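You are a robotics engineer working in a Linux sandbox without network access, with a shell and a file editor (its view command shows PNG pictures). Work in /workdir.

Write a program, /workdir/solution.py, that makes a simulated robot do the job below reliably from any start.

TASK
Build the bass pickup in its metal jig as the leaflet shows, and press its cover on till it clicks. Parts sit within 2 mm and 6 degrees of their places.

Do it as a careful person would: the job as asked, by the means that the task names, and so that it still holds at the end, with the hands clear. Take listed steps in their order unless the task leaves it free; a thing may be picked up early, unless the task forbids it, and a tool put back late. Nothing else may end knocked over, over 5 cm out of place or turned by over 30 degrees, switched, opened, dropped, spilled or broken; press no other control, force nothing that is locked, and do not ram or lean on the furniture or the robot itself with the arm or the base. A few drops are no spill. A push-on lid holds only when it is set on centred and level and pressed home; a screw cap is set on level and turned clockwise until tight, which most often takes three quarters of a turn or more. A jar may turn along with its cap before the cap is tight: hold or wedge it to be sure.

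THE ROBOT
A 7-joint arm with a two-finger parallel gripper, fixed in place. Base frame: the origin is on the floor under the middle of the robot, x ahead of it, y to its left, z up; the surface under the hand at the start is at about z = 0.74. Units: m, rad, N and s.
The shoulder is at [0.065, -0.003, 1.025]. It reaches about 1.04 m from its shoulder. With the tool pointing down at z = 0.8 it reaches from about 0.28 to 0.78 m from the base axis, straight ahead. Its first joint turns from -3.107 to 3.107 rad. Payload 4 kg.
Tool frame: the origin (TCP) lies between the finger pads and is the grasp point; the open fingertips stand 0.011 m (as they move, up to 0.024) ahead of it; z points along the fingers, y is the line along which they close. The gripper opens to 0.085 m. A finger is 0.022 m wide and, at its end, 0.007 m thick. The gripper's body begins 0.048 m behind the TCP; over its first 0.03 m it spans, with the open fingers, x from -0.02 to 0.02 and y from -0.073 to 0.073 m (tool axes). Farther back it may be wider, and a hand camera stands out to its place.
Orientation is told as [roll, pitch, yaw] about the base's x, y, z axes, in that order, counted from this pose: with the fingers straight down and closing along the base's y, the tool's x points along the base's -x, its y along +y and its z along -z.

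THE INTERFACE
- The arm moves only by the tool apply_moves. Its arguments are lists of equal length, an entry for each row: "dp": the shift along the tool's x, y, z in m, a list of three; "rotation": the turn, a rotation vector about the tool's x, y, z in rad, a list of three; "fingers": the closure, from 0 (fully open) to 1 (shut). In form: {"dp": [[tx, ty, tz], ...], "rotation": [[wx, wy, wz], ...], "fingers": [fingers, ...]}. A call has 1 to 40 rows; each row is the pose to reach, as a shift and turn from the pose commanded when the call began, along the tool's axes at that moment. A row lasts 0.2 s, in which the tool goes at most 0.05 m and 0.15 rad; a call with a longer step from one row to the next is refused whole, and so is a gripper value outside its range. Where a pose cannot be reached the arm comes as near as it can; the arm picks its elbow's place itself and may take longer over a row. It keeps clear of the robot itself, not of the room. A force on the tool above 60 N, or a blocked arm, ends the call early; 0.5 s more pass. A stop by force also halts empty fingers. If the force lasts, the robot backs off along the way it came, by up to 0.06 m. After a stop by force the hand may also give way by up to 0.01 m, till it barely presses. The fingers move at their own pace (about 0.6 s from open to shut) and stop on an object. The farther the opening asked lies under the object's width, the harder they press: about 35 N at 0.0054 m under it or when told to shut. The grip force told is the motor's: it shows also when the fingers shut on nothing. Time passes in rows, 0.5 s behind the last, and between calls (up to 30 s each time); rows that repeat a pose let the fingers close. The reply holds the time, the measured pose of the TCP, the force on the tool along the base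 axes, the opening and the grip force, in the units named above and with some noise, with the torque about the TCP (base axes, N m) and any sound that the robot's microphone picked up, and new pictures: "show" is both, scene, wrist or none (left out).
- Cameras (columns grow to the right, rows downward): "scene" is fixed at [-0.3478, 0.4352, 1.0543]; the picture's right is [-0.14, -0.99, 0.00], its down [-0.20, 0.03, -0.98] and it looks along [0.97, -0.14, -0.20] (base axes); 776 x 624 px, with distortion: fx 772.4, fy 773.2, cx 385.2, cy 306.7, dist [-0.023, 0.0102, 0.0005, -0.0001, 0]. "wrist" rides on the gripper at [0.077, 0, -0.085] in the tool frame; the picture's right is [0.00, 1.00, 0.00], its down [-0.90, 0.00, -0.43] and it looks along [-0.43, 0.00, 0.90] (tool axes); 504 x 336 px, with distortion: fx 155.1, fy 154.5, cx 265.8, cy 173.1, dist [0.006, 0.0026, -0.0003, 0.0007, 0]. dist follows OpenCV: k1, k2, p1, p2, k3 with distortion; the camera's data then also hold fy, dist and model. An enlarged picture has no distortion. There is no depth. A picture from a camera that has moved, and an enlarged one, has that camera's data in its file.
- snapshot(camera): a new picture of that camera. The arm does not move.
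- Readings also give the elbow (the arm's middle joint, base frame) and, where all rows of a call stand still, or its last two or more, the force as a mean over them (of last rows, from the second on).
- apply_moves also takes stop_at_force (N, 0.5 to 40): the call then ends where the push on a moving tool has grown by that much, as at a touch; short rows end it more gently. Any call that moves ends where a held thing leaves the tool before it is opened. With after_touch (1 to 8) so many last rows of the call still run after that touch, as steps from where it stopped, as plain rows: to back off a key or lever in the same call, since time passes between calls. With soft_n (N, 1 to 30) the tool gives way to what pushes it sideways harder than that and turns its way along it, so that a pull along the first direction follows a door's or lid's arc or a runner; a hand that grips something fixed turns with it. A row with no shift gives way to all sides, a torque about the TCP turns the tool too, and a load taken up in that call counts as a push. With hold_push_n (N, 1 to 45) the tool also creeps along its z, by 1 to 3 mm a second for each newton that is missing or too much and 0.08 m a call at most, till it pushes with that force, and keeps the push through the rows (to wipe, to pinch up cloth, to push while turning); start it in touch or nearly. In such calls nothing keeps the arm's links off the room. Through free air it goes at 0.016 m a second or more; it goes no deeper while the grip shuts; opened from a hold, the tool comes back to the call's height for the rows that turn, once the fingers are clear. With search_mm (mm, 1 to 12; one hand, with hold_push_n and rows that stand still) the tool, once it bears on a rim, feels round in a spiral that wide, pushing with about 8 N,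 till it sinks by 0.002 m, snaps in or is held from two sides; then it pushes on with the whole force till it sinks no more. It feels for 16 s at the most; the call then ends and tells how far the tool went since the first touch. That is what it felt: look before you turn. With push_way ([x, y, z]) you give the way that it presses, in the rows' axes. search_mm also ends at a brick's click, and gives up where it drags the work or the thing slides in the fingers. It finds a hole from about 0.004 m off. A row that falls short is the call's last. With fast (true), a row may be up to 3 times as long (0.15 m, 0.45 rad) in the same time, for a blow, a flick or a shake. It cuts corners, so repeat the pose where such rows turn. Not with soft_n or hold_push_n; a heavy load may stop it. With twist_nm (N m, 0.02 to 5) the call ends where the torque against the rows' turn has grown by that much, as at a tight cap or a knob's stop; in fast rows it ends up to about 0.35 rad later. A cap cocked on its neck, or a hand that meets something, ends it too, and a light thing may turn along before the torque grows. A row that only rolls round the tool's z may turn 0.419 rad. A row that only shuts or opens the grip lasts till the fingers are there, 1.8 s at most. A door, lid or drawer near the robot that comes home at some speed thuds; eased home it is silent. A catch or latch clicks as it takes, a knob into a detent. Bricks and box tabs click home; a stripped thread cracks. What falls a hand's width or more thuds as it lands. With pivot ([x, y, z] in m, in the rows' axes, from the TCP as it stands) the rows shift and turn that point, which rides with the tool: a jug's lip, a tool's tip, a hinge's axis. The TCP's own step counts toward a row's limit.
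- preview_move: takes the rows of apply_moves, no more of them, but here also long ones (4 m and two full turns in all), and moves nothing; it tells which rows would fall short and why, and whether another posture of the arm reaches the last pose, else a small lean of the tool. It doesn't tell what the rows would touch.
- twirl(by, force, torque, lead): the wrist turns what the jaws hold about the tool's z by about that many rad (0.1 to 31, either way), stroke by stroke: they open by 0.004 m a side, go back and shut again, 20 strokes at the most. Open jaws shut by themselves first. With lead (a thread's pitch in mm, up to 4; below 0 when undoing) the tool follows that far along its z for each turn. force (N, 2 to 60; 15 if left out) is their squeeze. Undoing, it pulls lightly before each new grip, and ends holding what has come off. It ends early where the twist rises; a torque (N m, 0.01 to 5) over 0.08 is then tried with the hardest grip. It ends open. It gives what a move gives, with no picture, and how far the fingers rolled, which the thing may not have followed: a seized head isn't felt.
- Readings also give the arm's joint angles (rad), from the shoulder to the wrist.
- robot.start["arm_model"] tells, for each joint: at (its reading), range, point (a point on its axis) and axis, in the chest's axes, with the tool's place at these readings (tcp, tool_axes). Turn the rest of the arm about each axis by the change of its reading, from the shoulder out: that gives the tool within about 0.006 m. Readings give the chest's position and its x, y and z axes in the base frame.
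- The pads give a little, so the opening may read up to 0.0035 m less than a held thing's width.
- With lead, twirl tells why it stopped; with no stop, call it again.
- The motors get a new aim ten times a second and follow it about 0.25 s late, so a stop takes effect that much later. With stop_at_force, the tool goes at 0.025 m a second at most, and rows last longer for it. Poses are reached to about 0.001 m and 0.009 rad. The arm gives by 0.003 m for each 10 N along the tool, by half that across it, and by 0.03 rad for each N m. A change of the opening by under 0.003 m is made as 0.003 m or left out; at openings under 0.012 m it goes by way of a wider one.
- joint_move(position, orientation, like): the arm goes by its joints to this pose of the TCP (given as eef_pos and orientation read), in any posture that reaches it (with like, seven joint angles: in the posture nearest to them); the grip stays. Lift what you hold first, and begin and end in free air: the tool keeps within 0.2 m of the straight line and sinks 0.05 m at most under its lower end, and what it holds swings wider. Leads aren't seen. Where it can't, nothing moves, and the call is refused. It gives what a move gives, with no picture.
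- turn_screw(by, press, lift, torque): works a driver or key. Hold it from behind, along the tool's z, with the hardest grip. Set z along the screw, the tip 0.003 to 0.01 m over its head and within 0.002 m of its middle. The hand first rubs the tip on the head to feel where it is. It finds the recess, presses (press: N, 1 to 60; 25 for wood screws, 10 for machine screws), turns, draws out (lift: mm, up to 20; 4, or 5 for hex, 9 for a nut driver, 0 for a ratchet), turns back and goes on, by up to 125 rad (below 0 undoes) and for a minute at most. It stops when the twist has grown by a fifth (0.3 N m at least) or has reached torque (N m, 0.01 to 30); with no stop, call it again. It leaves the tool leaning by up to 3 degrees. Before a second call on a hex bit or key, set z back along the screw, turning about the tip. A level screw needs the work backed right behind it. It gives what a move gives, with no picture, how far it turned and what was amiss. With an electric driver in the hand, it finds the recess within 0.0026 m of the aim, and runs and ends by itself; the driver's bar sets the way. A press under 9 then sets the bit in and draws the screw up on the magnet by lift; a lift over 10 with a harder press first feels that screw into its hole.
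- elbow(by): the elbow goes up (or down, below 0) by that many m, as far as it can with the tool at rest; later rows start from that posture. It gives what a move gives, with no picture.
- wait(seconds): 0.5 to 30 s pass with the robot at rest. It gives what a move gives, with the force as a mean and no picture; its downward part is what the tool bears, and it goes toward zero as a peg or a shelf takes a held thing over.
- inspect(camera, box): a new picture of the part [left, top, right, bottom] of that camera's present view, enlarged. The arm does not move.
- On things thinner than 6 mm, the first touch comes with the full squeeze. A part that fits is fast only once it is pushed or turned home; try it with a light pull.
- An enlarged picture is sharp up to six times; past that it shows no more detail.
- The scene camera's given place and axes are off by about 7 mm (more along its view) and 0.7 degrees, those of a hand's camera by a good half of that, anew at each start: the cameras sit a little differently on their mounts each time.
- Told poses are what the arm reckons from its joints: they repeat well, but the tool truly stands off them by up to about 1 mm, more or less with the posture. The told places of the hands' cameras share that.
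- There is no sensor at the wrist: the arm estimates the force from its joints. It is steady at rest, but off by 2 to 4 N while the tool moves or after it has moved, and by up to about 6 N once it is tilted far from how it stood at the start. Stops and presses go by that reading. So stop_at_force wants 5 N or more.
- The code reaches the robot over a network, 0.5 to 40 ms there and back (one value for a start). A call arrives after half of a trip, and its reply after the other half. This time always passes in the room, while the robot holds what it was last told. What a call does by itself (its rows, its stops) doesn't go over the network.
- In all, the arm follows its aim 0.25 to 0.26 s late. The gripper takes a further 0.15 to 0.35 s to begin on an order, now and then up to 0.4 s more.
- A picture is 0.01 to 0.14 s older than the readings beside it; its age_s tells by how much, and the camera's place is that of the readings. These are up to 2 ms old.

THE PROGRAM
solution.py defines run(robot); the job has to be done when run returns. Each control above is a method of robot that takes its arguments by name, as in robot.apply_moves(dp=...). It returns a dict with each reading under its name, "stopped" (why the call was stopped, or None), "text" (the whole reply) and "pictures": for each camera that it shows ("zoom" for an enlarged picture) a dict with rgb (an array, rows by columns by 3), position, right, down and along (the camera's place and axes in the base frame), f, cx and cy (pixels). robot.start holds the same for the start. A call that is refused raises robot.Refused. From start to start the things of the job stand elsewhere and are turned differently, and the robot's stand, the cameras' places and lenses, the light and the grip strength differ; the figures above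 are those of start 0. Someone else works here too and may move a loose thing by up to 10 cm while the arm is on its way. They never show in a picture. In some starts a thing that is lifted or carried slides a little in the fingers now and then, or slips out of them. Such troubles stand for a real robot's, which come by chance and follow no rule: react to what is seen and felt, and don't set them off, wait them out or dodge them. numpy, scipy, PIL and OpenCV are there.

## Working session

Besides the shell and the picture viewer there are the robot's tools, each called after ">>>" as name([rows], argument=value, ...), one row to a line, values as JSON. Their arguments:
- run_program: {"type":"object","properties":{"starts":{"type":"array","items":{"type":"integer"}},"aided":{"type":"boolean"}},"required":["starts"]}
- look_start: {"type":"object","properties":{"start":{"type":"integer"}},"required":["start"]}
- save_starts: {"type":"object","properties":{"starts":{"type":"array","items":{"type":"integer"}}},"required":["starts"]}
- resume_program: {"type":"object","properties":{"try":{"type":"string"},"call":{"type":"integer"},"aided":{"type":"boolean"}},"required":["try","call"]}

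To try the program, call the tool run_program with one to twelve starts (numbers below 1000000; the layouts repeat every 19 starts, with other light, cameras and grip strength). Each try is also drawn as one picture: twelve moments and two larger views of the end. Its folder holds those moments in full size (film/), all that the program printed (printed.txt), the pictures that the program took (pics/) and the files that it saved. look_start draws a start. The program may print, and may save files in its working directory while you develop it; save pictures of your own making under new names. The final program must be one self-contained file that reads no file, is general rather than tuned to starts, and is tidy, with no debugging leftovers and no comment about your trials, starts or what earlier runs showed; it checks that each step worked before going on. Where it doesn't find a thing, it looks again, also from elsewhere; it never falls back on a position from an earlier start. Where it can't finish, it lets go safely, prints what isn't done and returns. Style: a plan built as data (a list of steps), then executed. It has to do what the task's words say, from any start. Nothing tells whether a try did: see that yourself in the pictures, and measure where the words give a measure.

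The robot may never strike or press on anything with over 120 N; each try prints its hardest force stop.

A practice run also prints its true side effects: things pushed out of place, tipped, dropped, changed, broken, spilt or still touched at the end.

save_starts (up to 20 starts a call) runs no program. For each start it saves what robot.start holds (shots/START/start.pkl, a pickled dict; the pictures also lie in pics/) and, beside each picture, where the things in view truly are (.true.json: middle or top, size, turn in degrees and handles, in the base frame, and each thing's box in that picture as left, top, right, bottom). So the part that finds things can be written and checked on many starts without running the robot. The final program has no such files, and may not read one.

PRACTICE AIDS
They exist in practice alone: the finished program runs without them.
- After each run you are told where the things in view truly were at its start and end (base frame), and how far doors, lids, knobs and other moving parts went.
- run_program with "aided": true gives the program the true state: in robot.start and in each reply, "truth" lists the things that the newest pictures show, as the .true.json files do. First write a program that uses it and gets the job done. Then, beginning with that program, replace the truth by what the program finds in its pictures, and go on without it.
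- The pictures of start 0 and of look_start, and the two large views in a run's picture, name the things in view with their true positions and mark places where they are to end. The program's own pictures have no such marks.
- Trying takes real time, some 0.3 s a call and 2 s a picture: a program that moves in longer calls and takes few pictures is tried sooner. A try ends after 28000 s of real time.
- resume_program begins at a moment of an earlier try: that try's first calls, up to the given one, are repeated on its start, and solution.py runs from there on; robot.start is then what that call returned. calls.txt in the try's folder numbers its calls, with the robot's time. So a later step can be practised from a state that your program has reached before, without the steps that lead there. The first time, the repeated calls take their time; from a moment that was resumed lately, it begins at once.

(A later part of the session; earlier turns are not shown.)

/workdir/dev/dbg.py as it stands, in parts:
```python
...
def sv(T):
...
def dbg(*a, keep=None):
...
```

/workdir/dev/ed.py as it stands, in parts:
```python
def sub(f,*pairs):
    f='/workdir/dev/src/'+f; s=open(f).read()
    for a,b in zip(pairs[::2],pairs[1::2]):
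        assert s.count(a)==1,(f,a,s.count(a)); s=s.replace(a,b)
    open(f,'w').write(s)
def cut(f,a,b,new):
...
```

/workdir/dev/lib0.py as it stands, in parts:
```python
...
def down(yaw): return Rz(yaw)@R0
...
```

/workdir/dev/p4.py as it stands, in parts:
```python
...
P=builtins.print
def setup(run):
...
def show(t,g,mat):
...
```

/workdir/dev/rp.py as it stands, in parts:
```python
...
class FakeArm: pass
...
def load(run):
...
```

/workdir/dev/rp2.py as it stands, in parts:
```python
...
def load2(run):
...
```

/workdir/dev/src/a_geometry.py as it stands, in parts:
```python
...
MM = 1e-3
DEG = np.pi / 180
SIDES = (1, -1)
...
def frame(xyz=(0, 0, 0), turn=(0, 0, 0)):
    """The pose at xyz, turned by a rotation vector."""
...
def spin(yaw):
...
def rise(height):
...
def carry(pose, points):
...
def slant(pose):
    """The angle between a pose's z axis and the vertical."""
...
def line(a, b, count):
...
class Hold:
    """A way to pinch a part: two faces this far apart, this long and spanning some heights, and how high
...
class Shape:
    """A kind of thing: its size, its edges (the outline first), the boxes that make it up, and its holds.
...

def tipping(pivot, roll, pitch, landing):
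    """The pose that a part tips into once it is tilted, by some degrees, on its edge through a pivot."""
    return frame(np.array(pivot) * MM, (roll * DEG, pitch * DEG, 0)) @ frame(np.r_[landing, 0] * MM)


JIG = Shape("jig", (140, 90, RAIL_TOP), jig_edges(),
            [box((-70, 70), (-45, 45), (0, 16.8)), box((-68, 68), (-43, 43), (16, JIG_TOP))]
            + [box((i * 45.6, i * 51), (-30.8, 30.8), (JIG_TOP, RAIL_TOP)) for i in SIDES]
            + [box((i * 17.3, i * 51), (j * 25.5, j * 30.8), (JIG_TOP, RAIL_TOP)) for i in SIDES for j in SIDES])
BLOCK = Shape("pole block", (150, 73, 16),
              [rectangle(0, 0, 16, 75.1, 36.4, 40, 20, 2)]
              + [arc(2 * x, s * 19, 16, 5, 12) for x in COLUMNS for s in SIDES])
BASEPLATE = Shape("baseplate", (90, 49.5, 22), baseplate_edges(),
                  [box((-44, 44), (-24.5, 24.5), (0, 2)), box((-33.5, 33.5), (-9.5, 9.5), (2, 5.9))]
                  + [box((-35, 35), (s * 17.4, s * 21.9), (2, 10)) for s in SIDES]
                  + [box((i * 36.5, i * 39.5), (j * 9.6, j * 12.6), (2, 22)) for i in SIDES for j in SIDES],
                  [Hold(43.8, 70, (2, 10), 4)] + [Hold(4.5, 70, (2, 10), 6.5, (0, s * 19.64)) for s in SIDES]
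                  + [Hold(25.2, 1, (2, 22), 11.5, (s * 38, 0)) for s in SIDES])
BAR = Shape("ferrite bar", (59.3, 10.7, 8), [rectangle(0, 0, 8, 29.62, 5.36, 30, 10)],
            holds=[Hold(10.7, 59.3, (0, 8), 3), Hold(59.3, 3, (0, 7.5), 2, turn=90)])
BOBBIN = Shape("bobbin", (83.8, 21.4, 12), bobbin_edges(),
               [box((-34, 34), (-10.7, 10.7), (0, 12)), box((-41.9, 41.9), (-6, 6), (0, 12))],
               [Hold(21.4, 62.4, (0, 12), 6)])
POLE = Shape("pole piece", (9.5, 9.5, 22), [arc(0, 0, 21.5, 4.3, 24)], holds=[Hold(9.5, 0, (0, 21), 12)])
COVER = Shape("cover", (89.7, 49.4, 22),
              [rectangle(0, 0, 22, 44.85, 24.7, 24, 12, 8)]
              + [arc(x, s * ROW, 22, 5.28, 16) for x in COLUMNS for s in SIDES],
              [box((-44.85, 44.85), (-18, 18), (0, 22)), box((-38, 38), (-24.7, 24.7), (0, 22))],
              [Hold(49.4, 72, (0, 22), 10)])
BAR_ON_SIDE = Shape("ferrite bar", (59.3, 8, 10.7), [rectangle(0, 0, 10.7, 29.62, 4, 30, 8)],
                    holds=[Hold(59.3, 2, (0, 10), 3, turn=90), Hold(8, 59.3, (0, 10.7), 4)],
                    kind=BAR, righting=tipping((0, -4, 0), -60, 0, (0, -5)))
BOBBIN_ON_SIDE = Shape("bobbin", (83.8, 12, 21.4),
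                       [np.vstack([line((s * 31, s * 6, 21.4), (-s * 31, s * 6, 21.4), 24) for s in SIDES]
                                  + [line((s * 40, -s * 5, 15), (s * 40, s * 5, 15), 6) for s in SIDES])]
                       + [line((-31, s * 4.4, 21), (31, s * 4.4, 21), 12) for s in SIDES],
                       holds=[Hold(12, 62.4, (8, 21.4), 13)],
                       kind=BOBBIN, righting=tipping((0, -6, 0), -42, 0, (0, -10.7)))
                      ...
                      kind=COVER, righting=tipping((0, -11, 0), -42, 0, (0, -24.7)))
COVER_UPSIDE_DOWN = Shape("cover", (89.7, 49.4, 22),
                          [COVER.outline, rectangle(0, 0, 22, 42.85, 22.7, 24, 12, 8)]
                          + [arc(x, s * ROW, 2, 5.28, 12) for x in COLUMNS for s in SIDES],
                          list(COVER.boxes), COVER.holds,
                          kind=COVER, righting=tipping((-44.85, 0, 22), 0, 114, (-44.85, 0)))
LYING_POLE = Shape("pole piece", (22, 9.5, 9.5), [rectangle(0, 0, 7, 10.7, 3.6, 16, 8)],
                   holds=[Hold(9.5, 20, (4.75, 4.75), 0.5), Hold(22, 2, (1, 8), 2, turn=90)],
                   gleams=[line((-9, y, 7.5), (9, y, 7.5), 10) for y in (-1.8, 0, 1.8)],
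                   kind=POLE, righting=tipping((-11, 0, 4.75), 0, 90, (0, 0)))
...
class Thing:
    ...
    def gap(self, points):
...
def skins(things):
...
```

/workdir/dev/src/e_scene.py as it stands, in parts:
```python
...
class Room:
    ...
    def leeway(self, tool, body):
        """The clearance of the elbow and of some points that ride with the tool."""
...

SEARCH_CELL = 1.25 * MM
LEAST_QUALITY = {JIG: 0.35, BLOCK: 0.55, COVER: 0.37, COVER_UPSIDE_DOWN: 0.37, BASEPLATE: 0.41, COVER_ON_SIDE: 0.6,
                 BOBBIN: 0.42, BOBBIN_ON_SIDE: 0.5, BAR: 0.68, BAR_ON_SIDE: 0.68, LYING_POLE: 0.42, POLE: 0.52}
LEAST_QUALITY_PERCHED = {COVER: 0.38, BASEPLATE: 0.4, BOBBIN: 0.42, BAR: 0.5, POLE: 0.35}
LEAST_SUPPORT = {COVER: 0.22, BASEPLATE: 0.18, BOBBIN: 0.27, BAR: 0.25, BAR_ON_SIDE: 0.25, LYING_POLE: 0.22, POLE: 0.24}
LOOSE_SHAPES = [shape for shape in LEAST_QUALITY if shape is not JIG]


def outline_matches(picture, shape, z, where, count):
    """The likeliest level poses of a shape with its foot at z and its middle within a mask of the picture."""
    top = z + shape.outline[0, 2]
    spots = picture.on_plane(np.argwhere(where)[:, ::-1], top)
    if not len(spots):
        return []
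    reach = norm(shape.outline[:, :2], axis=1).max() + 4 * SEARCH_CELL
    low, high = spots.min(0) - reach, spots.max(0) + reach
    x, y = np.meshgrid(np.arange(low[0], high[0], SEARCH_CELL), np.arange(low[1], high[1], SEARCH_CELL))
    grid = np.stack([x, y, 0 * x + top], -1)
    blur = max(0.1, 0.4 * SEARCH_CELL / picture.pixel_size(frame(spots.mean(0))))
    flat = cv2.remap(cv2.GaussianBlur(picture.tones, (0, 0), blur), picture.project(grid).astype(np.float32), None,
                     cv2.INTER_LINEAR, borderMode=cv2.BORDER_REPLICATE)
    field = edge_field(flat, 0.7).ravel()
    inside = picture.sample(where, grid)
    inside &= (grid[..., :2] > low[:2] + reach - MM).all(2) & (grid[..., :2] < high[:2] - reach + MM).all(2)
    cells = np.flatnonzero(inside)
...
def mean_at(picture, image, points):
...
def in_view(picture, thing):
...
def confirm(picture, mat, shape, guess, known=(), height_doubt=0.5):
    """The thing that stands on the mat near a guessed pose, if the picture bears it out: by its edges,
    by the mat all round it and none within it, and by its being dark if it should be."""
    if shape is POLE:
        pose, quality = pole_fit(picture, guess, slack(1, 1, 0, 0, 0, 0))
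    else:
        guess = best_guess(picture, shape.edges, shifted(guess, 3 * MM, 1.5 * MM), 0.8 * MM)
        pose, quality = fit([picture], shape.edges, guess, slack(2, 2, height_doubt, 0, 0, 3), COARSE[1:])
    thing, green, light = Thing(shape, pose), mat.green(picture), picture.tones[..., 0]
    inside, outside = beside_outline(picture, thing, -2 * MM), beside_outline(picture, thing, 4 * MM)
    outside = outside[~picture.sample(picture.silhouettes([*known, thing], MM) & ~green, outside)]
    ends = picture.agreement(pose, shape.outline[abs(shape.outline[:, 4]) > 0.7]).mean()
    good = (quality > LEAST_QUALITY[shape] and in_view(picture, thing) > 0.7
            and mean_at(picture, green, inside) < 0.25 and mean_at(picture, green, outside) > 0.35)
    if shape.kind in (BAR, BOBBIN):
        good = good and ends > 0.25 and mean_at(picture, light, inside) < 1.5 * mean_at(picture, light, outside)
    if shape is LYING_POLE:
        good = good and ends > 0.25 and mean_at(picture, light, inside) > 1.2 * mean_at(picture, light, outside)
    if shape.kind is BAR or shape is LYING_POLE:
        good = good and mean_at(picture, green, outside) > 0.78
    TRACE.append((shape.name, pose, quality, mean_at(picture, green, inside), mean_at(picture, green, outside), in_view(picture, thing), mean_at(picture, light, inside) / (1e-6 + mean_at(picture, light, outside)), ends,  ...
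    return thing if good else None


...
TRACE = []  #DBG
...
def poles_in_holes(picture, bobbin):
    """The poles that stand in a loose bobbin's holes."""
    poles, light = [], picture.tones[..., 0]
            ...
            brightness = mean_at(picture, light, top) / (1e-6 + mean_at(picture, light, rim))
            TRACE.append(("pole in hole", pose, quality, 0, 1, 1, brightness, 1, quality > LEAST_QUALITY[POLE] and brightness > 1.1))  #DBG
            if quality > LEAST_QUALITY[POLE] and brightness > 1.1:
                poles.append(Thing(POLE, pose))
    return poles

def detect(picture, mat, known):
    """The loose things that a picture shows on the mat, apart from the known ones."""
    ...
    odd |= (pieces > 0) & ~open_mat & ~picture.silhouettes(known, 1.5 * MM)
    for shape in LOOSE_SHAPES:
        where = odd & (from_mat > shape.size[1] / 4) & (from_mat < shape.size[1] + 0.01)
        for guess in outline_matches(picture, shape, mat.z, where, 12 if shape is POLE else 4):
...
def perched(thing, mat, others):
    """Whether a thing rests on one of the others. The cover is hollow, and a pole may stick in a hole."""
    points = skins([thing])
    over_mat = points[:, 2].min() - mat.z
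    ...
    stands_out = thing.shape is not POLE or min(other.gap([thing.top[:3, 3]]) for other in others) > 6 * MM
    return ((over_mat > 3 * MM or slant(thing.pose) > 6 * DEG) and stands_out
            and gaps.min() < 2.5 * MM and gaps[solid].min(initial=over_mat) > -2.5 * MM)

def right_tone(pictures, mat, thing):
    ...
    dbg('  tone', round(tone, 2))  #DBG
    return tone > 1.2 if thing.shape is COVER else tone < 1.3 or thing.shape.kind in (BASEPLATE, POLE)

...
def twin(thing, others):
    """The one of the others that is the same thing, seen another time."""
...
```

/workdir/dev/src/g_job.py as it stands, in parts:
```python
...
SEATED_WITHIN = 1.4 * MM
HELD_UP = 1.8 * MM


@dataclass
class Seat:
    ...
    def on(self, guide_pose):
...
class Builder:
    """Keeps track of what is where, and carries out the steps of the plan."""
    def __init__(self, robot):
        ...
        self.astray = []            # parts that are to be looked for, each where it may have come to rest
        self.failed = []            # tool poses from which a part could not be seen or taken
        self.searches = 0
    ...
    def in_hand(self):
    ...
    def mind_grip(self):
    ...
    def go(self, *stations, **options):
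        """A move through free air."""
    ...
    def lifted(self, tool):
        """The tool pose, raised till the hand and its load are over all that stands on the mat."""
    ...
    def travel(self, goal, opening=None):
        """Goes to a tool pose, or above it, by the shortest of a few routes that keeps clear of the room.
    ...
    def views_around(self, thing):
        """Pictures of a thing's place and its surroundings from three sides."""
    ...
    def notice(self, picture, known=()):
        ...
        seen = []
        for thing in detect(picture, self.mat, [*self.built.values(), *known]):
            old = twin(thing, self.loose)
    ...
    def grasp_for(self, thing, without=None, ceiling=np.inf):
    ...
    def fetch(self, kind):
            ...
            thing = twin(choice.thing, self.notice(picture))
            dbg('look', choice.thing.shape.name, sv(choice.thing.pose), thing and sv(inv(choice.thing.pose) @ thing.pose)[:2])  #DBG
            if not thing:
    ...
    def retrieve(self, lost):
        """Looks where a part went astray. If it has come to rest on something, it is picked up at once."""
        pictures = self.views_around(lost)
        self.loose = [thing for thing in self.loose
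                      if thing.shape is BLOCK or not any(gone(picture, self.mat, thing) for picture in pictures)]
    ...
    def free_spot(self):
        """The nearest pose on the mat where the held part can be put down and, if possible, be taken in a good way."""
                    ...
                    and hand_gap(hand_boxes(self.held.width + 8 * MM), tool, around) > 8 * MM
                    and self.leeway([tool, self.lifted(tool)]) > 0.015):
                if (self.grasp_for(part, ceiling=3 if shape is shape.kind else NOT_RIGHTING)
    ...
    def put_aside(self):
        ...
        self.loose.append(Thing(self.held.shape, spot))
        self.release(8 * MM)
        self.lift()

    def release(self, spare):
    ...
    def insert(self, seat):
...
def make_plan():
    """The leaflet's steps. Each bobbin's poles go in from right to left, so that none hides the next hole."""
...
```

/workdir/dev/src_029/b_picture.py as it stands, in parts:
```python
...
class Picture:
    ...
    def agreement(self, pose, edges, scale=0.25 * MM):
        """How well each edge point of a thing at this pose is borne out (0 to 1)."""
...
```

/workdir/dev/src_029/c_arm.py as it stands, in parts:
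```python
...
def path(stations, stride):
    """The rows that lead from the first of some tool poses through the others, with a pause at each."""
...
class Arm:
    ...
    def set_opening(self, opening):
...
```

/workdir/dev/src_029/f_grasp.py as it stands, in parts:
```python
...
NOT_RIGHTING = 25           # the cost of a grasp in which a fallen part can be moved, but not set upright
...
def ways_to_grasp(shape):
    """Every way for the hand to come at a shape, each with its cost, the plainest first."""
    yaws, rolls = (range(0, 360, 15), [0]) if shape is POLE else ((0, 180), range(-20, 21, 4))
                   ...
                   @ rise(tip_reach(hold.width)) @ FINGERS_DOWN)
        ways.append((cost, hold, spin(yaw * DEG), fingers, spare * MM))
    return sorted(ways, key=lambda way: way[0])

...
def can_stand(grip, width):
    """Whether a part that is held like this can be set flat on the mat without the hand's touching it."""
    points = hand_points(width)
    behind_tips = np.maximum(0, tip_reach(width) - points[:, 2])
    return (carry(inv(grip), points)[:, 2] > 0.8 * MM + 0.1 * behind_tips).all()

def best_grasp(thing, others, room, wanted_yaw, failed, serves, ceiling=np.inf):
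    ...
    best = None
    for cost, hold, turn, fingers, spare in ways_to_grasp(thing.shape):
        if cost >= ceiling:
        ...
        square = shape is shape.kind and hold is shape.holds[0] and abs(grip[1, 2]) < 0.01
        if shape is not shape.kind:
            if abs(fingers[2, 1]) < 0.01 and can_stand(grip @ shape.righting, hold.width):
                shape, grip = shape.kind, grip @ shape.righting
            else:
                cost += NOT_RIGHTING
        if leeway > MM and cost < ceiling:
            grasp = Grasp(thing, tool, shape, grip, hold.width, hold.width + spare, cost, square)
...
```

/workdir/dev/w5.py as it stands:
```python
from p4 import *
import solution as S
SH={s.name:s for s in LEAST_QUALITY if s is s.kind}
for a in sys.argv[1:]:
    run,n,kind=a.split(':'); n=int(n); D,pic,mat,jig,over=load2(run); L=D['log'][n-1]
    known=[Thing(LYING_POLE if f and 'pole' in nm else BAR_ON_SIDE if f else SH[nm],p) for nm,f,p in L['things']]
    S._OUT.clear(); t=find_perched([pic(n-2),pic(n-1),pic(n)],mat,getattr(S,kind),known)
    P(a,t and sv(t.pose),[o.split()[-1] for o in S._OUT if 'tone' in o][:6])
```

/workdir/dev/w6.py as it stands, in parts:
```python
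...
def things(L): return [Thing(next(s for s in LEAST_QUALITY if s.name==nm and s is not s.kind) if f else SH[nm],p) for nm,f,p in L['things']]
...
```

```bash
cd /workdir && python3 - <<'E'
import sys; sys.path.insert(0,'dev')
from ed import *
sub('a_geometry.py','''def tipping(''','''def ridge(half_x, half_y, z, end_x, end_z):
    """The outline of a long face whose ends curve down."""
    return np.vstack([line((s * half_x, s * half_y, z), (-s * half_x, s * half_y, z), 24) for s in SIDES]
                     + [line((s * end_x, s * (1 - half_y), end_z), (s * end_x, s * (half_y - 1), end_z), 7)
                        for s in SIDES])


def tipping(''')
cut('a_geometry.py','BOBBIN_ON_SIDE = ','COVER_UPSIDE_DOWN = ','''BOBBIN_ON_SIDE = Shape("bobbin", (83.8, 12, 21.4), [ridge(31, 4.5, 20.6, 40.5, 15)],
                       holds=[Hold(12, 62.4, (8, 21.4), 13)],
                       kind=BOBBIN, righting=tipping((0, -6, 0), -42, 0, (0, -10.7)))
COVER_ON_SIDE = Shape("cover", (89.7, 22, 49.4), [ridge(38, 11, 49.4, 43.8, 46)],
                      holds=[Hold(22, 72, (47.5, 49.4), 40)],
                      kind=COVER, righting=tipping((0, -11, 0), -42, 0, (0, -24.7)))
''')
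cut('e_scene.py','    if shape.kind in (BAR, BOBBIN):\n','    TRACE.append((shape.name','''    tone = mean_at(picture, light, inside) / (1e-6 + mean_at(picture, light, outside))
    if shape in DARK_SHAPES:
        good = good and ends > 0.25 and tone < 1.5
    elif shape in (LYING_POLE, BOBBIN_ON_SIDE, COVER_ON_SIDE):
        good = good and ends > 0.25 and tone > 1.2
    elif shape.kind is COVER:
        good = good and shape is max((COVER, COVER_UPSIDE_DOWN), key=lambda s: picture.agreement(pose, s.edges).mean())
    if shape.kind is BAR or shape in (LYING_POLE, BOBBIN_ON_SIDE, COVER_ON_SIDE):
        good = good and mean_at(picture, green, outside) > 0.78
''')
sub('e_scene.py','LOOSE_SHAPES = [','DARK_SHAPES = (BAR, BAR_ON_SIDE, BOBBIN)\nLOOSE_SHAPES = [',
'by its being dark if it should be."""','by its being as dark or as light as it should be."""',
'ends, good, shape.size[2]))','ends, good, shape.size[2], shape))')
E
dev/build.sh; cat > dev/y3.py <<'E'
from w6 import *
NM={v:k for k,v in vars(S).items() if isinstance(v,Shape)}
NEW=(BOBBIN_ON_SIDE,COVER_ON_SIDE,COVER_UPSIDE_DOWN)
def run1(run,ns,verbose):
    D,pic,mat,jig,over=load2(run)
    for n in ns or range(1,len(D['log'])+1):
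        if n>len(D['log']): break
        p=pic(n); S.TRACE.clear(); f=detect(p,mat,[jig])
        tr=[t for t in S.TRACE if t[-1] in NEW and (t[8] or verbose and t[2]>.4)]
        if verbose or tr: P(run,n,[NM[t.shape] for t in f if t.shape.kind in (COVER,BOBBIN)],[(NM[t[-1]][-7:],sv(t[1])[:2].round().tolist(),np.round(t[2:8],2).tolist(),bool(t[8])) for t in tr][:2],flush=True)
if __name__=='__main__':
    for a in sys.argv[1:]:
        run,ns=a.split(':'); run1(run,eval(ns),ns[0]=='[')
E
python3 dev/y3.py "023_start4:[103,104,105,106,109,110,112]" "029_start50:[54,55,56,57,58,60,61,63]" "029_start44:[92,94,96,97]" | sed "s/'//g; s/\.0\([],]\)/\1/g"
```

```text
023_start4 103 [COVER_ON_SIDE] [(ON_SIDE, [493, 447], [0.74, 0, 1, 1, 1.76, 0.69], True), (ON_SIDE, [492, 309], [0.4, 0.03, 0.73, 1, 1, 0.14], False)]
023_start4 104 [COVER_ON_SIDE] [(ON_SIDE, [494, 448], [0.65, 0, 1, 1, 1.85, 0.59], True)]
023_start4 105 [COVER_ON_SIDE] [(ON_SIDE, [495, 446], [0.65, 0, 1, 1, 1.66, 0.61], True), (ON_SIDE, [587, 488], [0.7, 0.05, 0.61, 0.89, 1.25, 0], False)]
023_start4 106 [] [(ON_SIDE, [449, 214], [0.46, 0.21, 0.66, 1, 1.1, 0.48], False), (ON_SIDE, [243, 268], [0.43, 0, 0.39, 1, 1.07, 0], False)]
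023_start4 109 [COVER_ON_SIDE] [(ON_SIDE, [493, 448], [0.77, 0, 1, 0.71, 1.95, 0.64], True)]
023_start4 110 [] [(ON_SIDE, [493, 448], [0.81, 0, 1, 0.5, 1.97, 0.5], False), (ON_SIDE, [490, 450], [0.64, 0.18, 1, 0.56, 1.79, 0.03], False)]
023_start4 112 [] [(ON_SIDE, [495, 447], [0.59, 0, 1, 1, 1.92, 0.49], False), (ON_SIDE, [499, 445], [0.56, 0.11, 0.89, 1, 1.64, 0.27], False)]
029_start50 54 [BOBBIN_ON_SIDE] [(ON_SIDE, [591, 520], [0.46, 0, 0.51, 1, 1.29, 0.19], False), (ON_SIDE, [539, 570], [0.67, 0, 0.77, 0.55, 1.4, 0.02], False)]
029_start50 55 [BOBBIN_ON_SIDE] [(ON_SIDE, [405, 407], [0.81, 0, 1, 1, 1.31, 0.78], True)]
029_start50 56 [BOBBIN_ON_SIDE] [(ON_SIDE, [422, 411], [0.4, 0.45, 1, 1, 1.17, 0.21], False), (ON_SIDE, [510, 597], [0.58, 0, 0.5, 0.66, 1.26, 0.12], False)]
029_start50 57 [BOBBIN_ON_SIDE] [(ON_SIDE, [484, 250], [0.45, 0.21, 0.66, 1, 1.1, 0.47], False), (ON_SIDE, [289, 292], [0.42, 0, 0.39, 1, 1.2, 0], False)]
029_start50 58 [BOBBIN_ON_SIDE] [(ON_SIDE, [285, 295], [0.46, 0, 0.39, 1, 1.2, 0.01], False), (ON_SIDE, [291, 289], [0.46, 0, 0.39, 1, 1.21, 0], False)]
029_start50 60 [BOBBIN_ON_SIDE] [(ON_SIDE, [580, 232], [0.65, 0.07, 0.76, 0.73, 1.12, 0.4], False), (ON_SIDE, [579, 219], [0.56, 0.08, 0.8, 0.61, 1.17, 0.28], False)]
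029_start50 61 [BOBBIN_ON_SIDE] [(ON_SIDE, [405, 408], [0.77, 0, 1, 1, 1.32, 0.64], True)]
029_start50 63 [] [(ON_SIDE, [611, 533], [0.54, 0, 0.43, 1, 1.26, 0.32], False), (ON_SIDE, [616, 528], [0.49, 0, 0.43, 1, 1.25, 0.06], False)]
029_start44 92 [COVER] [(ON_SIDE, [437, 188], [0.55, 0, 0.57, 0.65, 0.99, 0.48], False), (ON_SIDE, [450, 193], [0.43, 0.06, 0.52, 0.77, 0.87, 0], False)]
029_start44 94 [COVER_UPSIDE_DOWN] [(DE_DOWN, [359, 231], [0.8, 0, 1, 1, 1.41, 0.75], True), (ON_SIDE, [525, 368], [0.56, 0, 0.52, 0.92, 1.22, 0.21], False)]
029_start44 96 [COVER_UPSIDE_DOWN] [(DE_DOWN, [359, 232], [0.83, 0, 1, 1, 1.48, 0.84], True), (ON_SIDE, [535, 361], [0.44, 0.02, 0.42, 1, 1.14, 0.19], False)]
029_start44 97 [COVER_UPSIDE_DOWN] [(DE_DOWN, [359, 231], [0.88, 0, 1, 1, 1.64, 0.8], True), (ON_SIDE, [272, 196], [0.6, 0, 0.86, 0.63, 1.2, 0], False)]
```

```bash
cd /workdir && python3 - <<'E'
import sys; sys.path.insert(0,'dev')
from ed import *
cut('e_scene.py','SEARCH_CELL = 1.25 * MM','def outline_matches','''SEARCH_CELL = 1.25 * MM


@dataclass
class Signs:
    """What a picture must show of a thing that stands on the mat."""
    quality: float              # the share of its edges that are borne out
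    ends: float = -1            # the same for its two ends
    mat_around: float = 0.35
    tone: tuple = (0, np.inf)   # its brightness against the mat's


SIGNS = {JIG: Signs(0.35), BLOCK: Signs(0.55), COVER: Signs(0.37), COVER_UPSIDE_DOWN: Signs(0.45),
         BASEPLATE: Signs(0.41), COVER_ON_SIDE: Signs(0.55, 0.35, 0.78, (1.3, np.inf)),
         BOBBIN: Signs(0.42, 0.25, tone=(0, 1.5)), BOBBIN_ON_SIDE: Signs(0.55, 0.35, 0.78, (1, np.inf)),
         BAR: Signs(0.68, 0.25, 0.78, (0, 1.5)), BAR_ON_SIDE: Signs(0.68, 0.25, 0.78, (0, 1.5)),
         LYING_POLE: Signs(0.42, 0.25, 0.78, (1.2, np.inf)), POLE: Signs(0.52)}
LOOSE_SHAPES = [shape for shape in SIGNS if shape is not JIG]
LEAST_QUALITY_PERCHED = {COVER: 0.38, BASEPLATE: 0.4, BOBBIN: 0.42, BAR: 0.5, POLE: 0.35}
LEAST_SUPPORT = {COVER: 0.22, COVER_UPSIDE_DOWN: 0.3, BASEPLATE: 0.18, BOBBIN: 0.27, BAR: 0.25, BAR_ON_SIDE: 0.25,
                 LYING_POLE: 0.22, POLE: 0.24}


''')
cut('e_scene.py','    good = (quality > LEAST_QUALITY[shape] and in_view','    TRACE.append((shape.name','''    tone, signs = mean_at(picture, light, inside) / (1e-6 + mean_at(picture, light, outside)), SIGNS[shape]
    good = (quality > signs.quality and ends > signs.ends and signs.tone[0] <= tone < signs.tone[1]
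            and in_view(picture, thing) > 0.7 and mean_at(picture, green, inside) < 0.25
            and mean_at(picture, green, outside) > signs.mat_around)
    if shape in (COVER, COVER_UPSIDE_DOWN):
        good = good and shape is max((COVER, COVER_UPSIDE_DOWN), key=lambda s: picture.agreement(pose, s.edges).mean())
''')
sub('e_scene.py','brightness, 1, quality > LEAST_QUALITY[POLE] and brightness > 1.1))','brightness, 1, quality > SIGNS[POLE].quality and brightness > 1.1, POLE))',
'            if quality > LEAST_QUALITY[POLE] and','            if quality > SIGNS[POLE].quality and',
'''    """Whether a thing rests on one of the others. The cover is hollow, and a pole may stick in a hole."""
''','''    """Whether a thing rests on one of the others. The cover is hollow, a pole may stick in a hole,
    and the baseplate may hide what props it up."""
''',
'''    return ((over_mat > 3 * MM or slant(thing.pose) > 6 * DEG) and stands_out
            and gaps.min() < 2.5 * MM and gaps[solid].min(initial=over_mat) > -2.5 * MM)''',
'''    rests = gaps.min() < 2.5 * MM or (thing.shape is BASEPLATE and abs(over_mat) < 2 * MM)
    return ((over_mat > 3 * MM or slant(thing.pose) > 6 * DEG) and slant(thing.pose) < 45 * DEG
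            and stands_out and rests and gaps[solid].min(initial=over_mat) > -2.5 * MM)''',
'return tone > 1.2 if thing.shape is COVER else','return tone > 1.2 if thing.shape.kind is COVER else')
sub('f_grasp.py','''    """Whether a part that is held like this can be set flat on the mat without the hand's touching it."""''','''    """Whether a part that is held like this can be set flat on the mat, with the hand well above it."""''',
'''    return (carry(inv(grip), points)[:, 2] > 0.8 * MM + 0.1 * behind_tips).all()''','''    return grip[2, 2] < -0.49 and (carry(inv(grip), points)[:, 2] > 0.8 * MM + 0.1 * behind_tips).all()''')
sub('g_job.py','''self.leeway([tool, self.lifted(tool)]) > 0.015):''','''self.leeway([tool, tool @ BACK_OFF, self.lifted(tool @ BACK_OFF)]) > 0.015):''',
'''        self.release(8 * MM)
''','''        self.release(8 * MM)
        self.go(self.arm.aim @ BACK_OFF, stride=0.005)
''','HELD_UP = 1.8 * MM\n','HELD_UP = 1.8 * MM\nBACK_OFF = rise(-0.016)\n')
E
sed -i 's/LEAST_QUALITY/SIGNS/g' dev/w5.py dev/w6.py; dev/build.sh; cat > dev/y4.py <<'E'
from y3 import *
import re
runs=sorted(glob.glob('runs/028_start*'))+sorted(glob.glob('runs/027_start*'))
for r in runs[int(sys.argv[1])::2]:
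    run=r.split('/')[1]; ns=[int(n) for n in re.findall(r'/p(\d+)\] look',open(r+'/dbg.txt').read())]
    D=pickle.load(open(r+'/log.pkl','rb')); ns=[i+1 for i,l in enumerate(D['log'][:16]) if l['tag']=='zoom']+ns
    run1(run,ns,False); P(run,'done',len(ns),flush=True)
E
for p in 0 1; do OMP_NUM_THREADS=1 timeout 570 python3 dev/y4.py $p > v/y4_$p.txt 2>&1 & done; wait; cat v/y4_?.txt | grep -c done; cat v/y4_?.txt | grep -v done | cut -c1-200
```

```text
14
028_start57 7 ['COVER_ON_SIDE'] [('ON_SIDE', [558.0, 291.0], [0.55, 0.0, 1.0, 0.85, 1.55, 0.49], True)]
027_start28 5 ['BOBBIN', 'BOBBIN_ON_SIDE'] [('ON_SIDE', [461.0, 314.0], [0.56, 0.0, 1.0, 0.89, 1.59, 0.5], True)]
027_start28 7 ['BOBBIN', 'BOBBIN_ON_SIDE'] [('ON_SIDE', [461.0, 314.0], [0.56, 0.0, 1.0, 0.89, 1.59, 0.5], True)]
028_start60 7 ['COVER_ON_SIDE'] [('ON_SIDE', [557.0, 219.0], [0.56, 0.0, 1.0, 0.82, 1.55, 0.49], True)]
028_start60 12 ['COVER_ON_SIDE'] [('ON_SIDE', [692.0, 313.0], [0.59, 0.02, 1.0, 0.79, 1.68, 0.47], True)]
028_start60 14 ['BOBBIN_ON_SIDE'] [('ON_SIDE', [597.0, 424.0], [0.58, 0.0, 1.0, 0.71, 1.11, 0.43], True)]
028_start64 7 ['COVER_ON_SIDE'] [('ON_SIDE', [522.0, 115.0], [0.56, 0.0, 1.0, 0.82, 1.55, 0.5], True)]
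```

```bash
cd /workdir && python3 - <<'E'
import sys; sys.path.insert(0,'dev')
from ed import *
sub('e_scene.py','COVER_ON_SIDE: Signs(0.55,','COVER_ON_SIDE: Signs(0.6,','BOBBIN_ON_SIDE: Signs(0.55,','BOBBIN_ON_SIDE: Signs(0.63,',
'LOOSE_SHAPES = [shape for shape in SIGNS if shape is not JIG]\n','',
'def detect(picture, mat, known):','def detect(picture, mat, known, may_have_fallen):',
'    for shape in LOOSE_SHAPES:\n','    for shape in (s for s in SIGNS if s is not JIG and (s is s.kind or s.kind in may_have_fallen)):\n')
sub('g_job.py','*known]):','*known], self.may_have_fallen):',
'        self.failed = [] ','        self.may_have_fallen = {POLE, BAR}\n        self.failed = [] ',
'''        pictures = self.views_around(lost)
''','''        self.may_have_fallen.add(lost.shape.kind)
        pictures = self.views_around(lost)
''')
E
echo "LOOSE_SHAPES = [s for s in SIGNS if s is not JIG]" >> dev/dbg.py; sed -i 's/detect(p,mat,\[jig\])/detect(p,mat,[jig],{COVER,BOBBIN,POLE,BAR})/' dev/y3.py; dev/build.sh; cat > dev/y5.py <<'E'
from w6 import *
import time
for run,n,shape,xy,yaw in (('023_start4',105,COVER_ON_SIDE,(.494,.448),145),('029_start50',56,BOBBIN_ON_SIDE,(.405,.408),122),('029_start44',96,COVER_UPSIDE_DOWN,(.359,.232),-45),('029_start44',96,COVER_UPSIDE_DOWN,(.359,.232),45),('023_start4',105,COVER_UPSIDE_DOWN,(.50,.46),145)):
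    D,pic,mat,jig,over,T,room=setup(run); known=things(D['log'][n-1]); t=Thing(shape,frame((*xy,mat.z),(0,0,yaw*DEG)))
    known=[k for k in known if not twin(k,[t])]
    b=Builder.__new__(Builder); b.mat,b.room,b.failed=mat,room,[]
    b.built={'the jig':jig,**{i:k for i,k in enumerate(known) if k.pose[2,3]>mat.z+.005}}; b.loose=[k for k in known if k.pose[2,3]<mat.z+.005 and k.shape is not JIG]+[t]
    b.seat=make_plan()[-3 if shape.kind is COVER else 4].arguments[0]; b.built['the baseplate']=next(k for k in known if k.shape is BASEPLATE)
    t0=time.time(); g=b.grasp_for(t); P(run,show(t,g,mat),g and (g.shape is shape.kind,round(slant(inv(g.grip))/DEG)),round(time.time()-t0))
    if g:
        b.held=g; b.loose.pop(); b.arm=FakeArm(); b.arm.aim=b.arm.pose=b.lifted(g.tool); t0=time.time()
        s=b.free_spot(); g2=b.grasp_for(Thing(g.shape,s)); P('   spot',sv(s).round(),'tool',sv(s@inv(g.grip))[:3].round(),show(t,g2,mat),round(time.time()-t0))
E
python3 dev/y5.py
```

```text
Still running in the background as job /tmp/bash_jobs.1000/fd68ae47899e (pid 9885).
```

```bash
kill -- -$(cat /tmp/bash_jobs.1000/fd68ae47899e/pid); cat /tmp/bash_jobs.1000/fd68ae47899e/stdout /tmp/bash_jobs.1000/fd68ae47899e/stderr; cd /workdir; sed -i 's/^    if g:/    if g and g.shape is shape.kind:/' dev/y5.py; timeout 200 python3 -u dev/y5.py
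```

```text
023_start4 c0.1 sl0 yaw-35 w22+12 reach0.630 sq0 (True, 42) 0
   spot [380. 540. 740.   0.   0.  -0.] tool [380. 529. 795.] c0.3 sl0 yaw-0 w49+12 reach0.630 sq1 2
029_start50 c2.6 sl0 yaw-58 w12+12 reach0.538 sq0 (True, 42) 1
   spot [373. 420. 739.   0.   0. -45.] tool [366. 413. 771.] c0.0 sl0 yaw-45 w21+12 reach0.527 sq1 1
029_start44 c22.0 sl56 yaw-45 w49+12 reach0.510 sq0 (True, 58) 48
   spot [ 366.  171.  740.   -0.   -0. -135.] tool [360. 165. 806.] c0.6 sl0 yaw-135 w49+12 reach0.355 sq1 1
029_start44 c25.6 sl0 yaw-135 w49+12 reach0.383 sq0 (False, 0) 14
023_start4 c28.6 sl0 yaw-35 w49+12 reach0.639 sq0 (False, 0) 52
```

```bash
cd /workdir && python3 - <<'E'
import sys; sys.path.insert(0,'dev')
from ed import *
sub('f_grasp.py',
'''        ways.append((cost, hold, spin(yaw * DEG), fingers, spare * MM))
''','''        fallen = shape is not shape.kind
        rights = fallen and roll == 0 and (inv(shape.righting) @ hold.pose @ fingers)[2, 2] < -np.cos(61 * DEG)
        ways.append((cost + NOT_RIGHTING * (fallen and not rights), hold, spin(yaw * DEG), fingers, spare * MM, rights))
''',
'''"""Every way for the hand to come at a shape, each with its cost, the plainest first."""''',
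'''"""Every way for the hand to come at a shape, the plainest first: with its cost, and whether it can right it."""''',
'for cost, hold, turn, fingers, spare in ways_to_grasp','for cost, hold, turn, fingers, spare, rights in ways_to_grasp',
'''        if shape is not shape.kind:
            if abs(fingers[2, 1]) < 0.01 and can_stand(grip @ shape.righting, hold.width):
                shape, grip = shape.kind, grip @ shape.righting
            else:
                cost += NOT_RIGHTING
''','''        if rights and can_stand(grip @ shape.righting, hold.width):
            shape, grip = shape.kind, grip @ shape.righting
        elif rights:
            cost += NOT_RIGHTING
''',
'''set flat on the mat, with the hand well above it."""''','''set flat on the mat without the hand's touching it."""''',
'return grip[2, 2] < -0.49 and (carry','return (carry')
E
dev/build.sh; sed -i 's/^    if g and g.shape is shape.kind:/    if g:/' dev/y5.py; timeout 400 python3 -u dev/y5.py
```

```text
023_start4 c0.1 sl0 yaw-35 w22+12 reach0.630 sq0 (True, 42) 0
   spot [380. 540. 740.   0.   0.  -0.] tool [380. 529. 795.] c0.3 sl0 yaw-0 w49+12 reach0.630 sq1 2
029_start50 c2.6 sl0 yaw-58 w12+12 reach0.538 sq0 (True, 42) 1
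   spot [373. 420. 739.   0.   0. -45.] tool [366. 413. 771.] c0.0 sl0 yaw-45 w21+12 reach0.527 sq1 1
029_start44 c22.0 sl56 yaw-45 w49+12 reach0.510 sq0 (True, 58) 1
   spot [ 366.  171.  740.   -0.   -0. -135.] tool [360. 165. 806.] c0.6 sl0 yaw-135 w49+12 reach0.355 sq1 1
029_start44 c25.6 sl0 yaw-135 w49+12 reach0.383 sq0 (False, 0) 0
   spot [366. 228. 740.   0.   0. 135.] tool [366. 228. 771.] c22.0 sl56 yaw-45 w49+12 reach0.517 sq0 15
023_start4 c28.6 sl0 yaw-35 w49+12 reach0.639 sq0 (False, 0) 1
   spot [366. 554. 740.   0.   0. -45.] tool [366. 554. 773.] c21.2 sl56 yaw-45 w49+12 reach0.624 sq0 4
```

```bash
cd /workdir && cat > dev/x_tumble.py <<'E'

# ---- practice only: tumbles the bobbins and the cover on purpose, several times each; no poles
_ins = Builder.insert; _ST = dict(rng=None, done={})
def _tumble(self, seat):
    arm = self.arm
    if _ST['rng'] is None: _ST['rng'] = np.random.default_rng(int(abs(self.jig.pose[0, 3]) * 1e8))
    rng = _ST['rng']; n = _ST['done'].get(seat.name, 0)
    if n < {'the front bobbin': 3, 'the cover': 4}.get(seat.name, 0):
        _ST['done'][seat.name] = n + 1
        goal = seat.on(self.built[seat.guide].pose); rolled = n % 2 == 0
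        for _ in range(200):
            if rolled: part = self.jig.pose @ frame((rng.uniform(-.05, .05), rng.choice([-1, 1]) * rng.uniform(.075, .11), .06), (rng.choice([-1, 1]) * rng.uniform(45, 58) * DEG, 0, 0))
            else: part = self.jig.pose @ frame((rng.uniform(-.01, .01), rng.uniform(-.03, .03), .052), (0, 0, rng.uniform(-.15, .15)))
            tool = part @ inv(self.held.grip)
            if self.leeway([tool, self.lifted(tool)]) > .015 and Thing(self.held.shape, part @ frame((0, 0, -.03))).gap(skins(self.loose)) > .02: break
        self.travel(tool); self.go(self.lifted(tool))
        dbg('CHAOS', seat.name, sv(inv(self.jig.pose) @ self.in_hand().pose))
        arm.set_opening(self.held.width + .03); arm.stopped = 'left the tool'; self.mind_grip()
    _ins(self, seat)
Builder.insert = _tumble
_mp = make_plan
def make_plan():
    plan = [s for s in _mp() if 'pole' not in s.says]
    for s in plan[1:]: s.tries = 14
    return plan
E
python3 - <<'E'
import sys; sys.path.insert(0,'/workdir/dev')
from ed import *
sub('g_job.py',"dbg('look', choice.thing.shape.name,","dbg('look', choice.thing.shape.name, (choice.thing.shape.size / MM).round(), choice.thing.shape is choice.thing.shape.kind,")
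E
dev/build.sh dev/x_tumble.py
```

```text
(no output)
```

>>> run_program(starts=[46,44,50,38], aided=true)

```text
start 46: the program ran to its end; ended at 713 s after 323 calls; force stops 0; side effects: none; picture: runs/030_start46/film.png
truly, at the start (base frame, m): brass baseplate middle [0.294, 0.336, 0.751], turned 50.0 degrees; grey ferrite bar middle [0.557, 0.418, 0.744], turned 169.0 degrees; wound bobbin middle [0.249, 0.52, 0.746], turned 25.0 degrees; wound bobbin middle [0.311, 0.57, 0.746], turned -41.0 degrees; steel pole piece middle [0.122, 0.454, 0.751], turned 45.0 degrees; steel pole piece middle [0.489, 0.323, 0.751], turned 166.0 degrees; steel pole piece middle [0.415, 0.303, 0.751], turned -18.0 degrees; steel pole piece middle [0.603, 0.389, 0.751], turned 157.0 degrees; steel pole piece middle [0.306, 0.427, 0.751], turned -118.0 degrees; steel pole piece middle [0.326, 0.471, 0.751], turned -1.0 degrees; steel pole piece middle [0.658, 0.206, 0.751], turned 71.0 degrees; steel pole piece middle [0.379, 0.53, 0.751], turned 122.0 degrees; cream bass pickup cover middle [0.354, 0.228, 0.751], turned 140.0 degrees; pole block middle [0.501, 0.253, 0.748], turned -45.0 degrees
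truly, at the end (base frame, m): brass baseplate middle [0.433, 0.406, 0.769], turned 135.0 degrees; wound bobbin middle [0.426, 0.398, 0.775], turned 135.0 degrees; wound bobbin middle [0.441, 0.414, 0.775], turned 136.0 degrees; steel pole piece middle [0.122, 0.454, 0.751], turned 45.0 degrees; steel pole piece middle [0.489, 0.323, 0.751], turned 166.0 degrees; steel pole piece middle [0.415, 0.303, 0.751], turned -18.0 degrees; steel pole piece middle [0.616, 0.381, 0.745], turned -120.0 degrees; steel pole piece middle [0.306, 0.427, 0.751], turned -118.0 degrees; steel pole piece middle [0.326, 0.471, 0.751], turned -1.0 degrees; steel pole piece middle [0.658, 0.206, 0.751], turned 71.0 degrees; steel pole piece middle [0.379, 0.53, 0.751], turned 122.0 degrees; cream bass pickup cover middle [0.433, 0.406, 0.772], turned 135.0 degrees; pole block middle [0.501, 0.253, 0.748], turned -45.0 degrees
Trying to set in the front bobbin: the bobbin left the fingers.
Trying to set in the front bobbin: the bobbin left the fingers.
Trying to set in the front bobbin: the bobbin left the fingers.
Trying to set in the cover: the cover left the fingers.
Trying to set in the cover: the cover left the fingers.
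Trying to set in the cover: the cover left the fingers.
Trying to set in the cover: the cover left the fingers.
The pickup is built and its cover has clicked.

start 44: the program ran to its end; ended at 1880 s after 552 calls; force stops 0; side effects: none; picture: runs/030_start44/film.png
truly, at the start (base frame, m): brass baseplate middle [0.223, 0.434, 0.751], turned -132.0 degrees; grey ferrite bar middle [0.306, 0.418, 0.744], turned 44.0 degrees; wound bobbin middle [0.357, 0.291, 0.746], turned -12.0 degrees; wound bobbin middle [0.249, 0.27, 0.746], turned -146.0 degrees; steel pole piece middle [0.261, 0.21, 0.751], turned -20.0 degrees; steel pole piece middle [0.47, 0.036, 0.751], turned -44.0 degrees; steel pole piece middle [0.315, 0.36, 0.751], turned 19.0 degrees; steel pole piece middle [0.447, 0.221, 0.751], turned -63.0 degrees; steel pole piece middle [0.155, 0.369, 0.751], turned 141.0 degrees; steel pole piece middle [0.305, 0.216, 0.751], turned 59.0 degrees; steel pole piece middle [0.342, 0.385, 0.751], turned 156.0 degrees; cream bass pickup cover middle [0.385, 0.122, 0.751], turned -58.0 degrees; pole block middle [0.501, 0.182, 0.748], turned -45.0 degrees; bass pickup leaflet middle [0.558, 0.517, 0.873], turned -57.0 degrees
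truly, at the end (base frame, m): brass baseplate middle [0.434, 0.334, 0.769], turned -45.0 degrees; wound bobbin middle [0.426, 0.326, 0.775], turned 135.0 degrees; wound bobbin middle [0.442, 0.342, 0.775], turned -45.0 degrees; steel pole piece middle [0.261, 0.21, 0.751], turned -20.0 degrees; steel pole piece middle [0.47, 0.036, 0.751], turned -44.0 degrees; steel pole piece middle [0.315, 0.36, 0.751], turned 19.0 degrees; steel pole piece middle [0.447, 0.221, 0.751], turned -63.0 degrees; steel pole piece middle [0.622, 0.21, 0.751], turned -128.0 degrees; steel pole piece middle [0.155, 0.369, 0.751], turned 141.0 degrees; steel pole piece middle [0.305, 0.216, 0.751], turned 59.0 degrees; steel pole piece middle [0.342, 0.385, 0.751], turned 156.0 degrees; cream bass pickup cover middle [0.505, 0.37, 0.751], turned -54.0 degrees; pole block middle [0.501, 0.182, 0.748], turned -45.0 degrees; bass pickup leaflet middle [0.561, 0.52, 0.873], turned -56.0 degrees
Trying to set in the front bobbin: the bobbin left the fingers.
Trying to set in the front bobbin: the bobbin left the fingers.
Trying to set in the front bobbin: the bobbin left the fingers.
Trying to set in the front bobbin: the bobbin left the fingers.
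Trying to set in the cover: the cover left the fingers.
Trying to set in the cover: the fingers did not close on the cover.
Trying to set in the cover: the fingers did not close on the cover.
Trying to set in the cover: the fingers did not close on the cover.
Trying to set in the cover: the fingers did not close on the cover.
Trying to set in the cover: the fingers did not close on the cover.
Trying to set in the cover: the fingers did not close on the cover.
Trying to set in the cover: the fingers did not close on the cover.
Trying to set in the cover: the fingers did not close on the cover.
Trying to set in the cover: no cover is where the hand can take it.
Trying to set in the cover: no cover is where the hand can take it.
Trying to set in the cover: no cover is where the hand can take it.
Trying to set in the cover: no cover is where the hand can take it.
Trying to set in the cover: no cover is where the hand can take it.
Not done: set in the cover; press the cover till it clicks; take the hand away.

start 50: the program ran to its end; ended at 1157 s after 475 calls; force stops 0; side effects: none; picture: runs/030_start50/film.png
truly, at the start (base frame, m): brass baseplate middle [0.367, 0.631, 0.751], turned 22.0 degrees; grey ferrite bar middle [0.365, 0.332, 0.744], turned 121.0 degrees; wound bobbin middle [0.333, 0.457, 0.746], turned 150.0 degrees; wound bobbin middle [0.261, 0.389, 0.746], turned -67.0 degrees; steel pole piece middle [0.425, 0.546, 0.751], turned 135.0 degrees; steel pole piece middle [0.689, 0.371, 0.751], turned 77.0 degrees; steel pole piece middle [0.589, 0.386, 0.751], turned 34.0 degrees; steel pole piece middle [0.515, 0.523, 0.751], turned -2.0 degrees; steel pole piece middle [0.413, 0.355, 0.751], turned 59.0 degrees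; steel pole piece middle [0.439, 0.301, 0.751], turned 65.0 degrees; steel pole piece middle [0.611, 0.487, 0.751], turned -43.0 degrees; steel pole piece middle [0.445, 0.181, 0.751], turned 123.0 degrees; cream bass pickup cover middle [0.604, 0.199, 0.751], turned 87.0 degrees; hand brush middle [0.085, 0.629, 0.889], turned -43.0 degrees
truly, at the end (base frame, m): brass baseplate middle [0.469, 0.441, 0.769], turned 135.0 degrees; wound bobbin middle [0.476, 0.449, 0.775], turned 135.0 degrees; wound bobbin middle [0.461, 0.433, 0.775], turned -45.0 degrees; steel pole piece middle [0.425, 0.546, 0.751], turned 135.0 degrees; steel pole piece middle [0.689, 0.371, 0.751], turned 77.0 degrees; steel pole piece middle [0.589, 0.386, 0.751], turned 34.0 degrees; steel pole piece middle [0.552, 0.547, 0.745], turned 131.0 degrees; steel pole piece middle [0.419, 0.343, 0.745], turned 23.0 degrees; steel pole piece middle [0.439, 0.301, 0.751], turned 65.0 degrees; steel pole piece middle [0.611, 0.487, 0.751], turned -43.0 degrees; steel pole piece middle [0.445, 0.181, 0.751], turned 123.0 degrees; cream bass pickup cover middle [0.469, 0.441, 0.772], turned -45.0 degrees; pole block middle [0.536, 0.289, 0.748], turned -45.0 degrees; bass pickup leaflet middle [0.694, 0.587, 0.873], turned -43.0 degrees
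Trying to set in the front bobbin: the bobbin left the fingers.
Trying to set in the front bobbin: the bobbin left the fingers.
Trying to set in the front bobbin: the bobbin left the fingers.
Trying to set in the cover: the cover left the fingers.
Trying to set in the cover: the cover left the fingers.
Trying to set in the cover: the fingers did not close on the cover.
Trying to set in the cover: the cover left the fingers.
Trying to set in the cover: the cover left the fingers.
Trying to set in the cover: the cover left the fingers.
Trying to set in the cover: no cover is where the hand can take it.
Trying to set in the cover: the cover left the fingers.
The pickup is built and its cover has clicked.

start 38: the program ran to its end; ended at 2034 s after 533 calls; force stops 0; side effects: none; picture: runs/030_start38/film.png
truly, at the start (base frame, m): brass baseplate middle [0.451, 0.611, 0.751], turned -157.0 degrees; grey ferrite bar middle [0.387, 0.45, 0.744], turned 131.0 degrees; wound bobbin middle [0.365, 0.357, 0.746], turned 36.0 degrees; wound bobbin middle [0.341, 0.56, 0.746], turned -169.0 degrees; steel pole piece middle [0.32, 0.38, 0.751], turned -56.0 degrees; steel pole piece middle [0.674, 0.423, 0.751], turned 147.0 degrees; steel pole piece middle [0.566, 0.557, 0.751], turned -130.0 degrees; steel pole piece middle [0.543, 0.524, 0.751], turned 120.0 degrees; steel pole piece middle [0.457, 0.404, 0.751], turned 81.0 degrees; steel pole piece middle [0.593, 0.197, 0.751], turned 175.0 degrees; steel pole piece middle [0.681, 0.25, 0.751], turned -70.0 degrees; steel pole piece middle [0.389, 0.526, 0.751], turned -66.0 degrees; cream bass pickup cover middle [0.442, 0.305, 0.751], turned -134.0 degrees; pole block middle [0.571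, 0.324, 0.748], turned -45.0 degrees
truly, at the end (base frame, m): brass baseplate middle [0.505, 0.476, 0.769], turned -45.0 degrees; grey ferrite bar middle [0.505, 0.476, 0.765], turned 135.0 degrees; wound bobbin middle [0.513, 0.483, 0.775], turned 135.0 degrees; wound bobbin middle [0.457, 0.433, 0.746], turned -51.0 degrees; steel pole piece middle [0.32, 0.38, 0.751], turned -56.0 degrees; steel pole piece middle [0.674, 0.423, 0.751], turned 147.0 degrees; steel pole piece middle [0.566, 0.557, 0.751], turned -130.0 degrees; steel pole piece middle [0.543, 0.524, 0.751], turned 120.0 degrees; steel pole piece middle [0.394, 0.357, 0.751], turned 139.0 degrees; steel pole piece middle [0.593, 0.197, 0.751], turned 175.0 degrees; steel pole piece middle [0.681, 0.25, 0.751], turned -70.0 degrees; steel pole piece middle [0.389, 0.526, 0.751], turned -66.0 degrees; cream bass pickup cover middle [0.442, 0.305, 0.751], turned -134.0 degrees; pole block middle [0.571, 0.324, 0.748], turned -45.0 degrees
Trying to set in the front bobbin: the bobbin left the fingers.
Trying to set in the front bobbin: the bobbin left the fingers.
Trying to set in the front bobbin: the front bobbin is not seen in its seat.
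Trying to set in the front bobbin: no bobbin is where the hand can take it.
Trying to set in the front bobbin: no bobbin is where the hand can take it.
Trying to set in the front bobbin: no bobbin is where the hand can take it.
Trying to set in the front bobbin: no bobbin is where the hand can take it.
Trying to set in the front bobbin: no bobbin is where the hand can take it.
Trying to set in the front bobbin: no bobbin is where the hand can take it.
Trying to set in the front bobbin: no bobbin is where the hand can take it.
Trying to set in the front bobbin: no bobbin is where the hand can take it.
Trying to set in the front bobbin: no bobbin is where the hand can take it.
Trying to set in the front bobbin: no bobbin is where the hand can take it.
Trying to set in the front bobbin: no bobbin is where the hand can take it.
Not done: set in the front bobbin; set in the cover; press the cover till it clicks; take the hand away.
```

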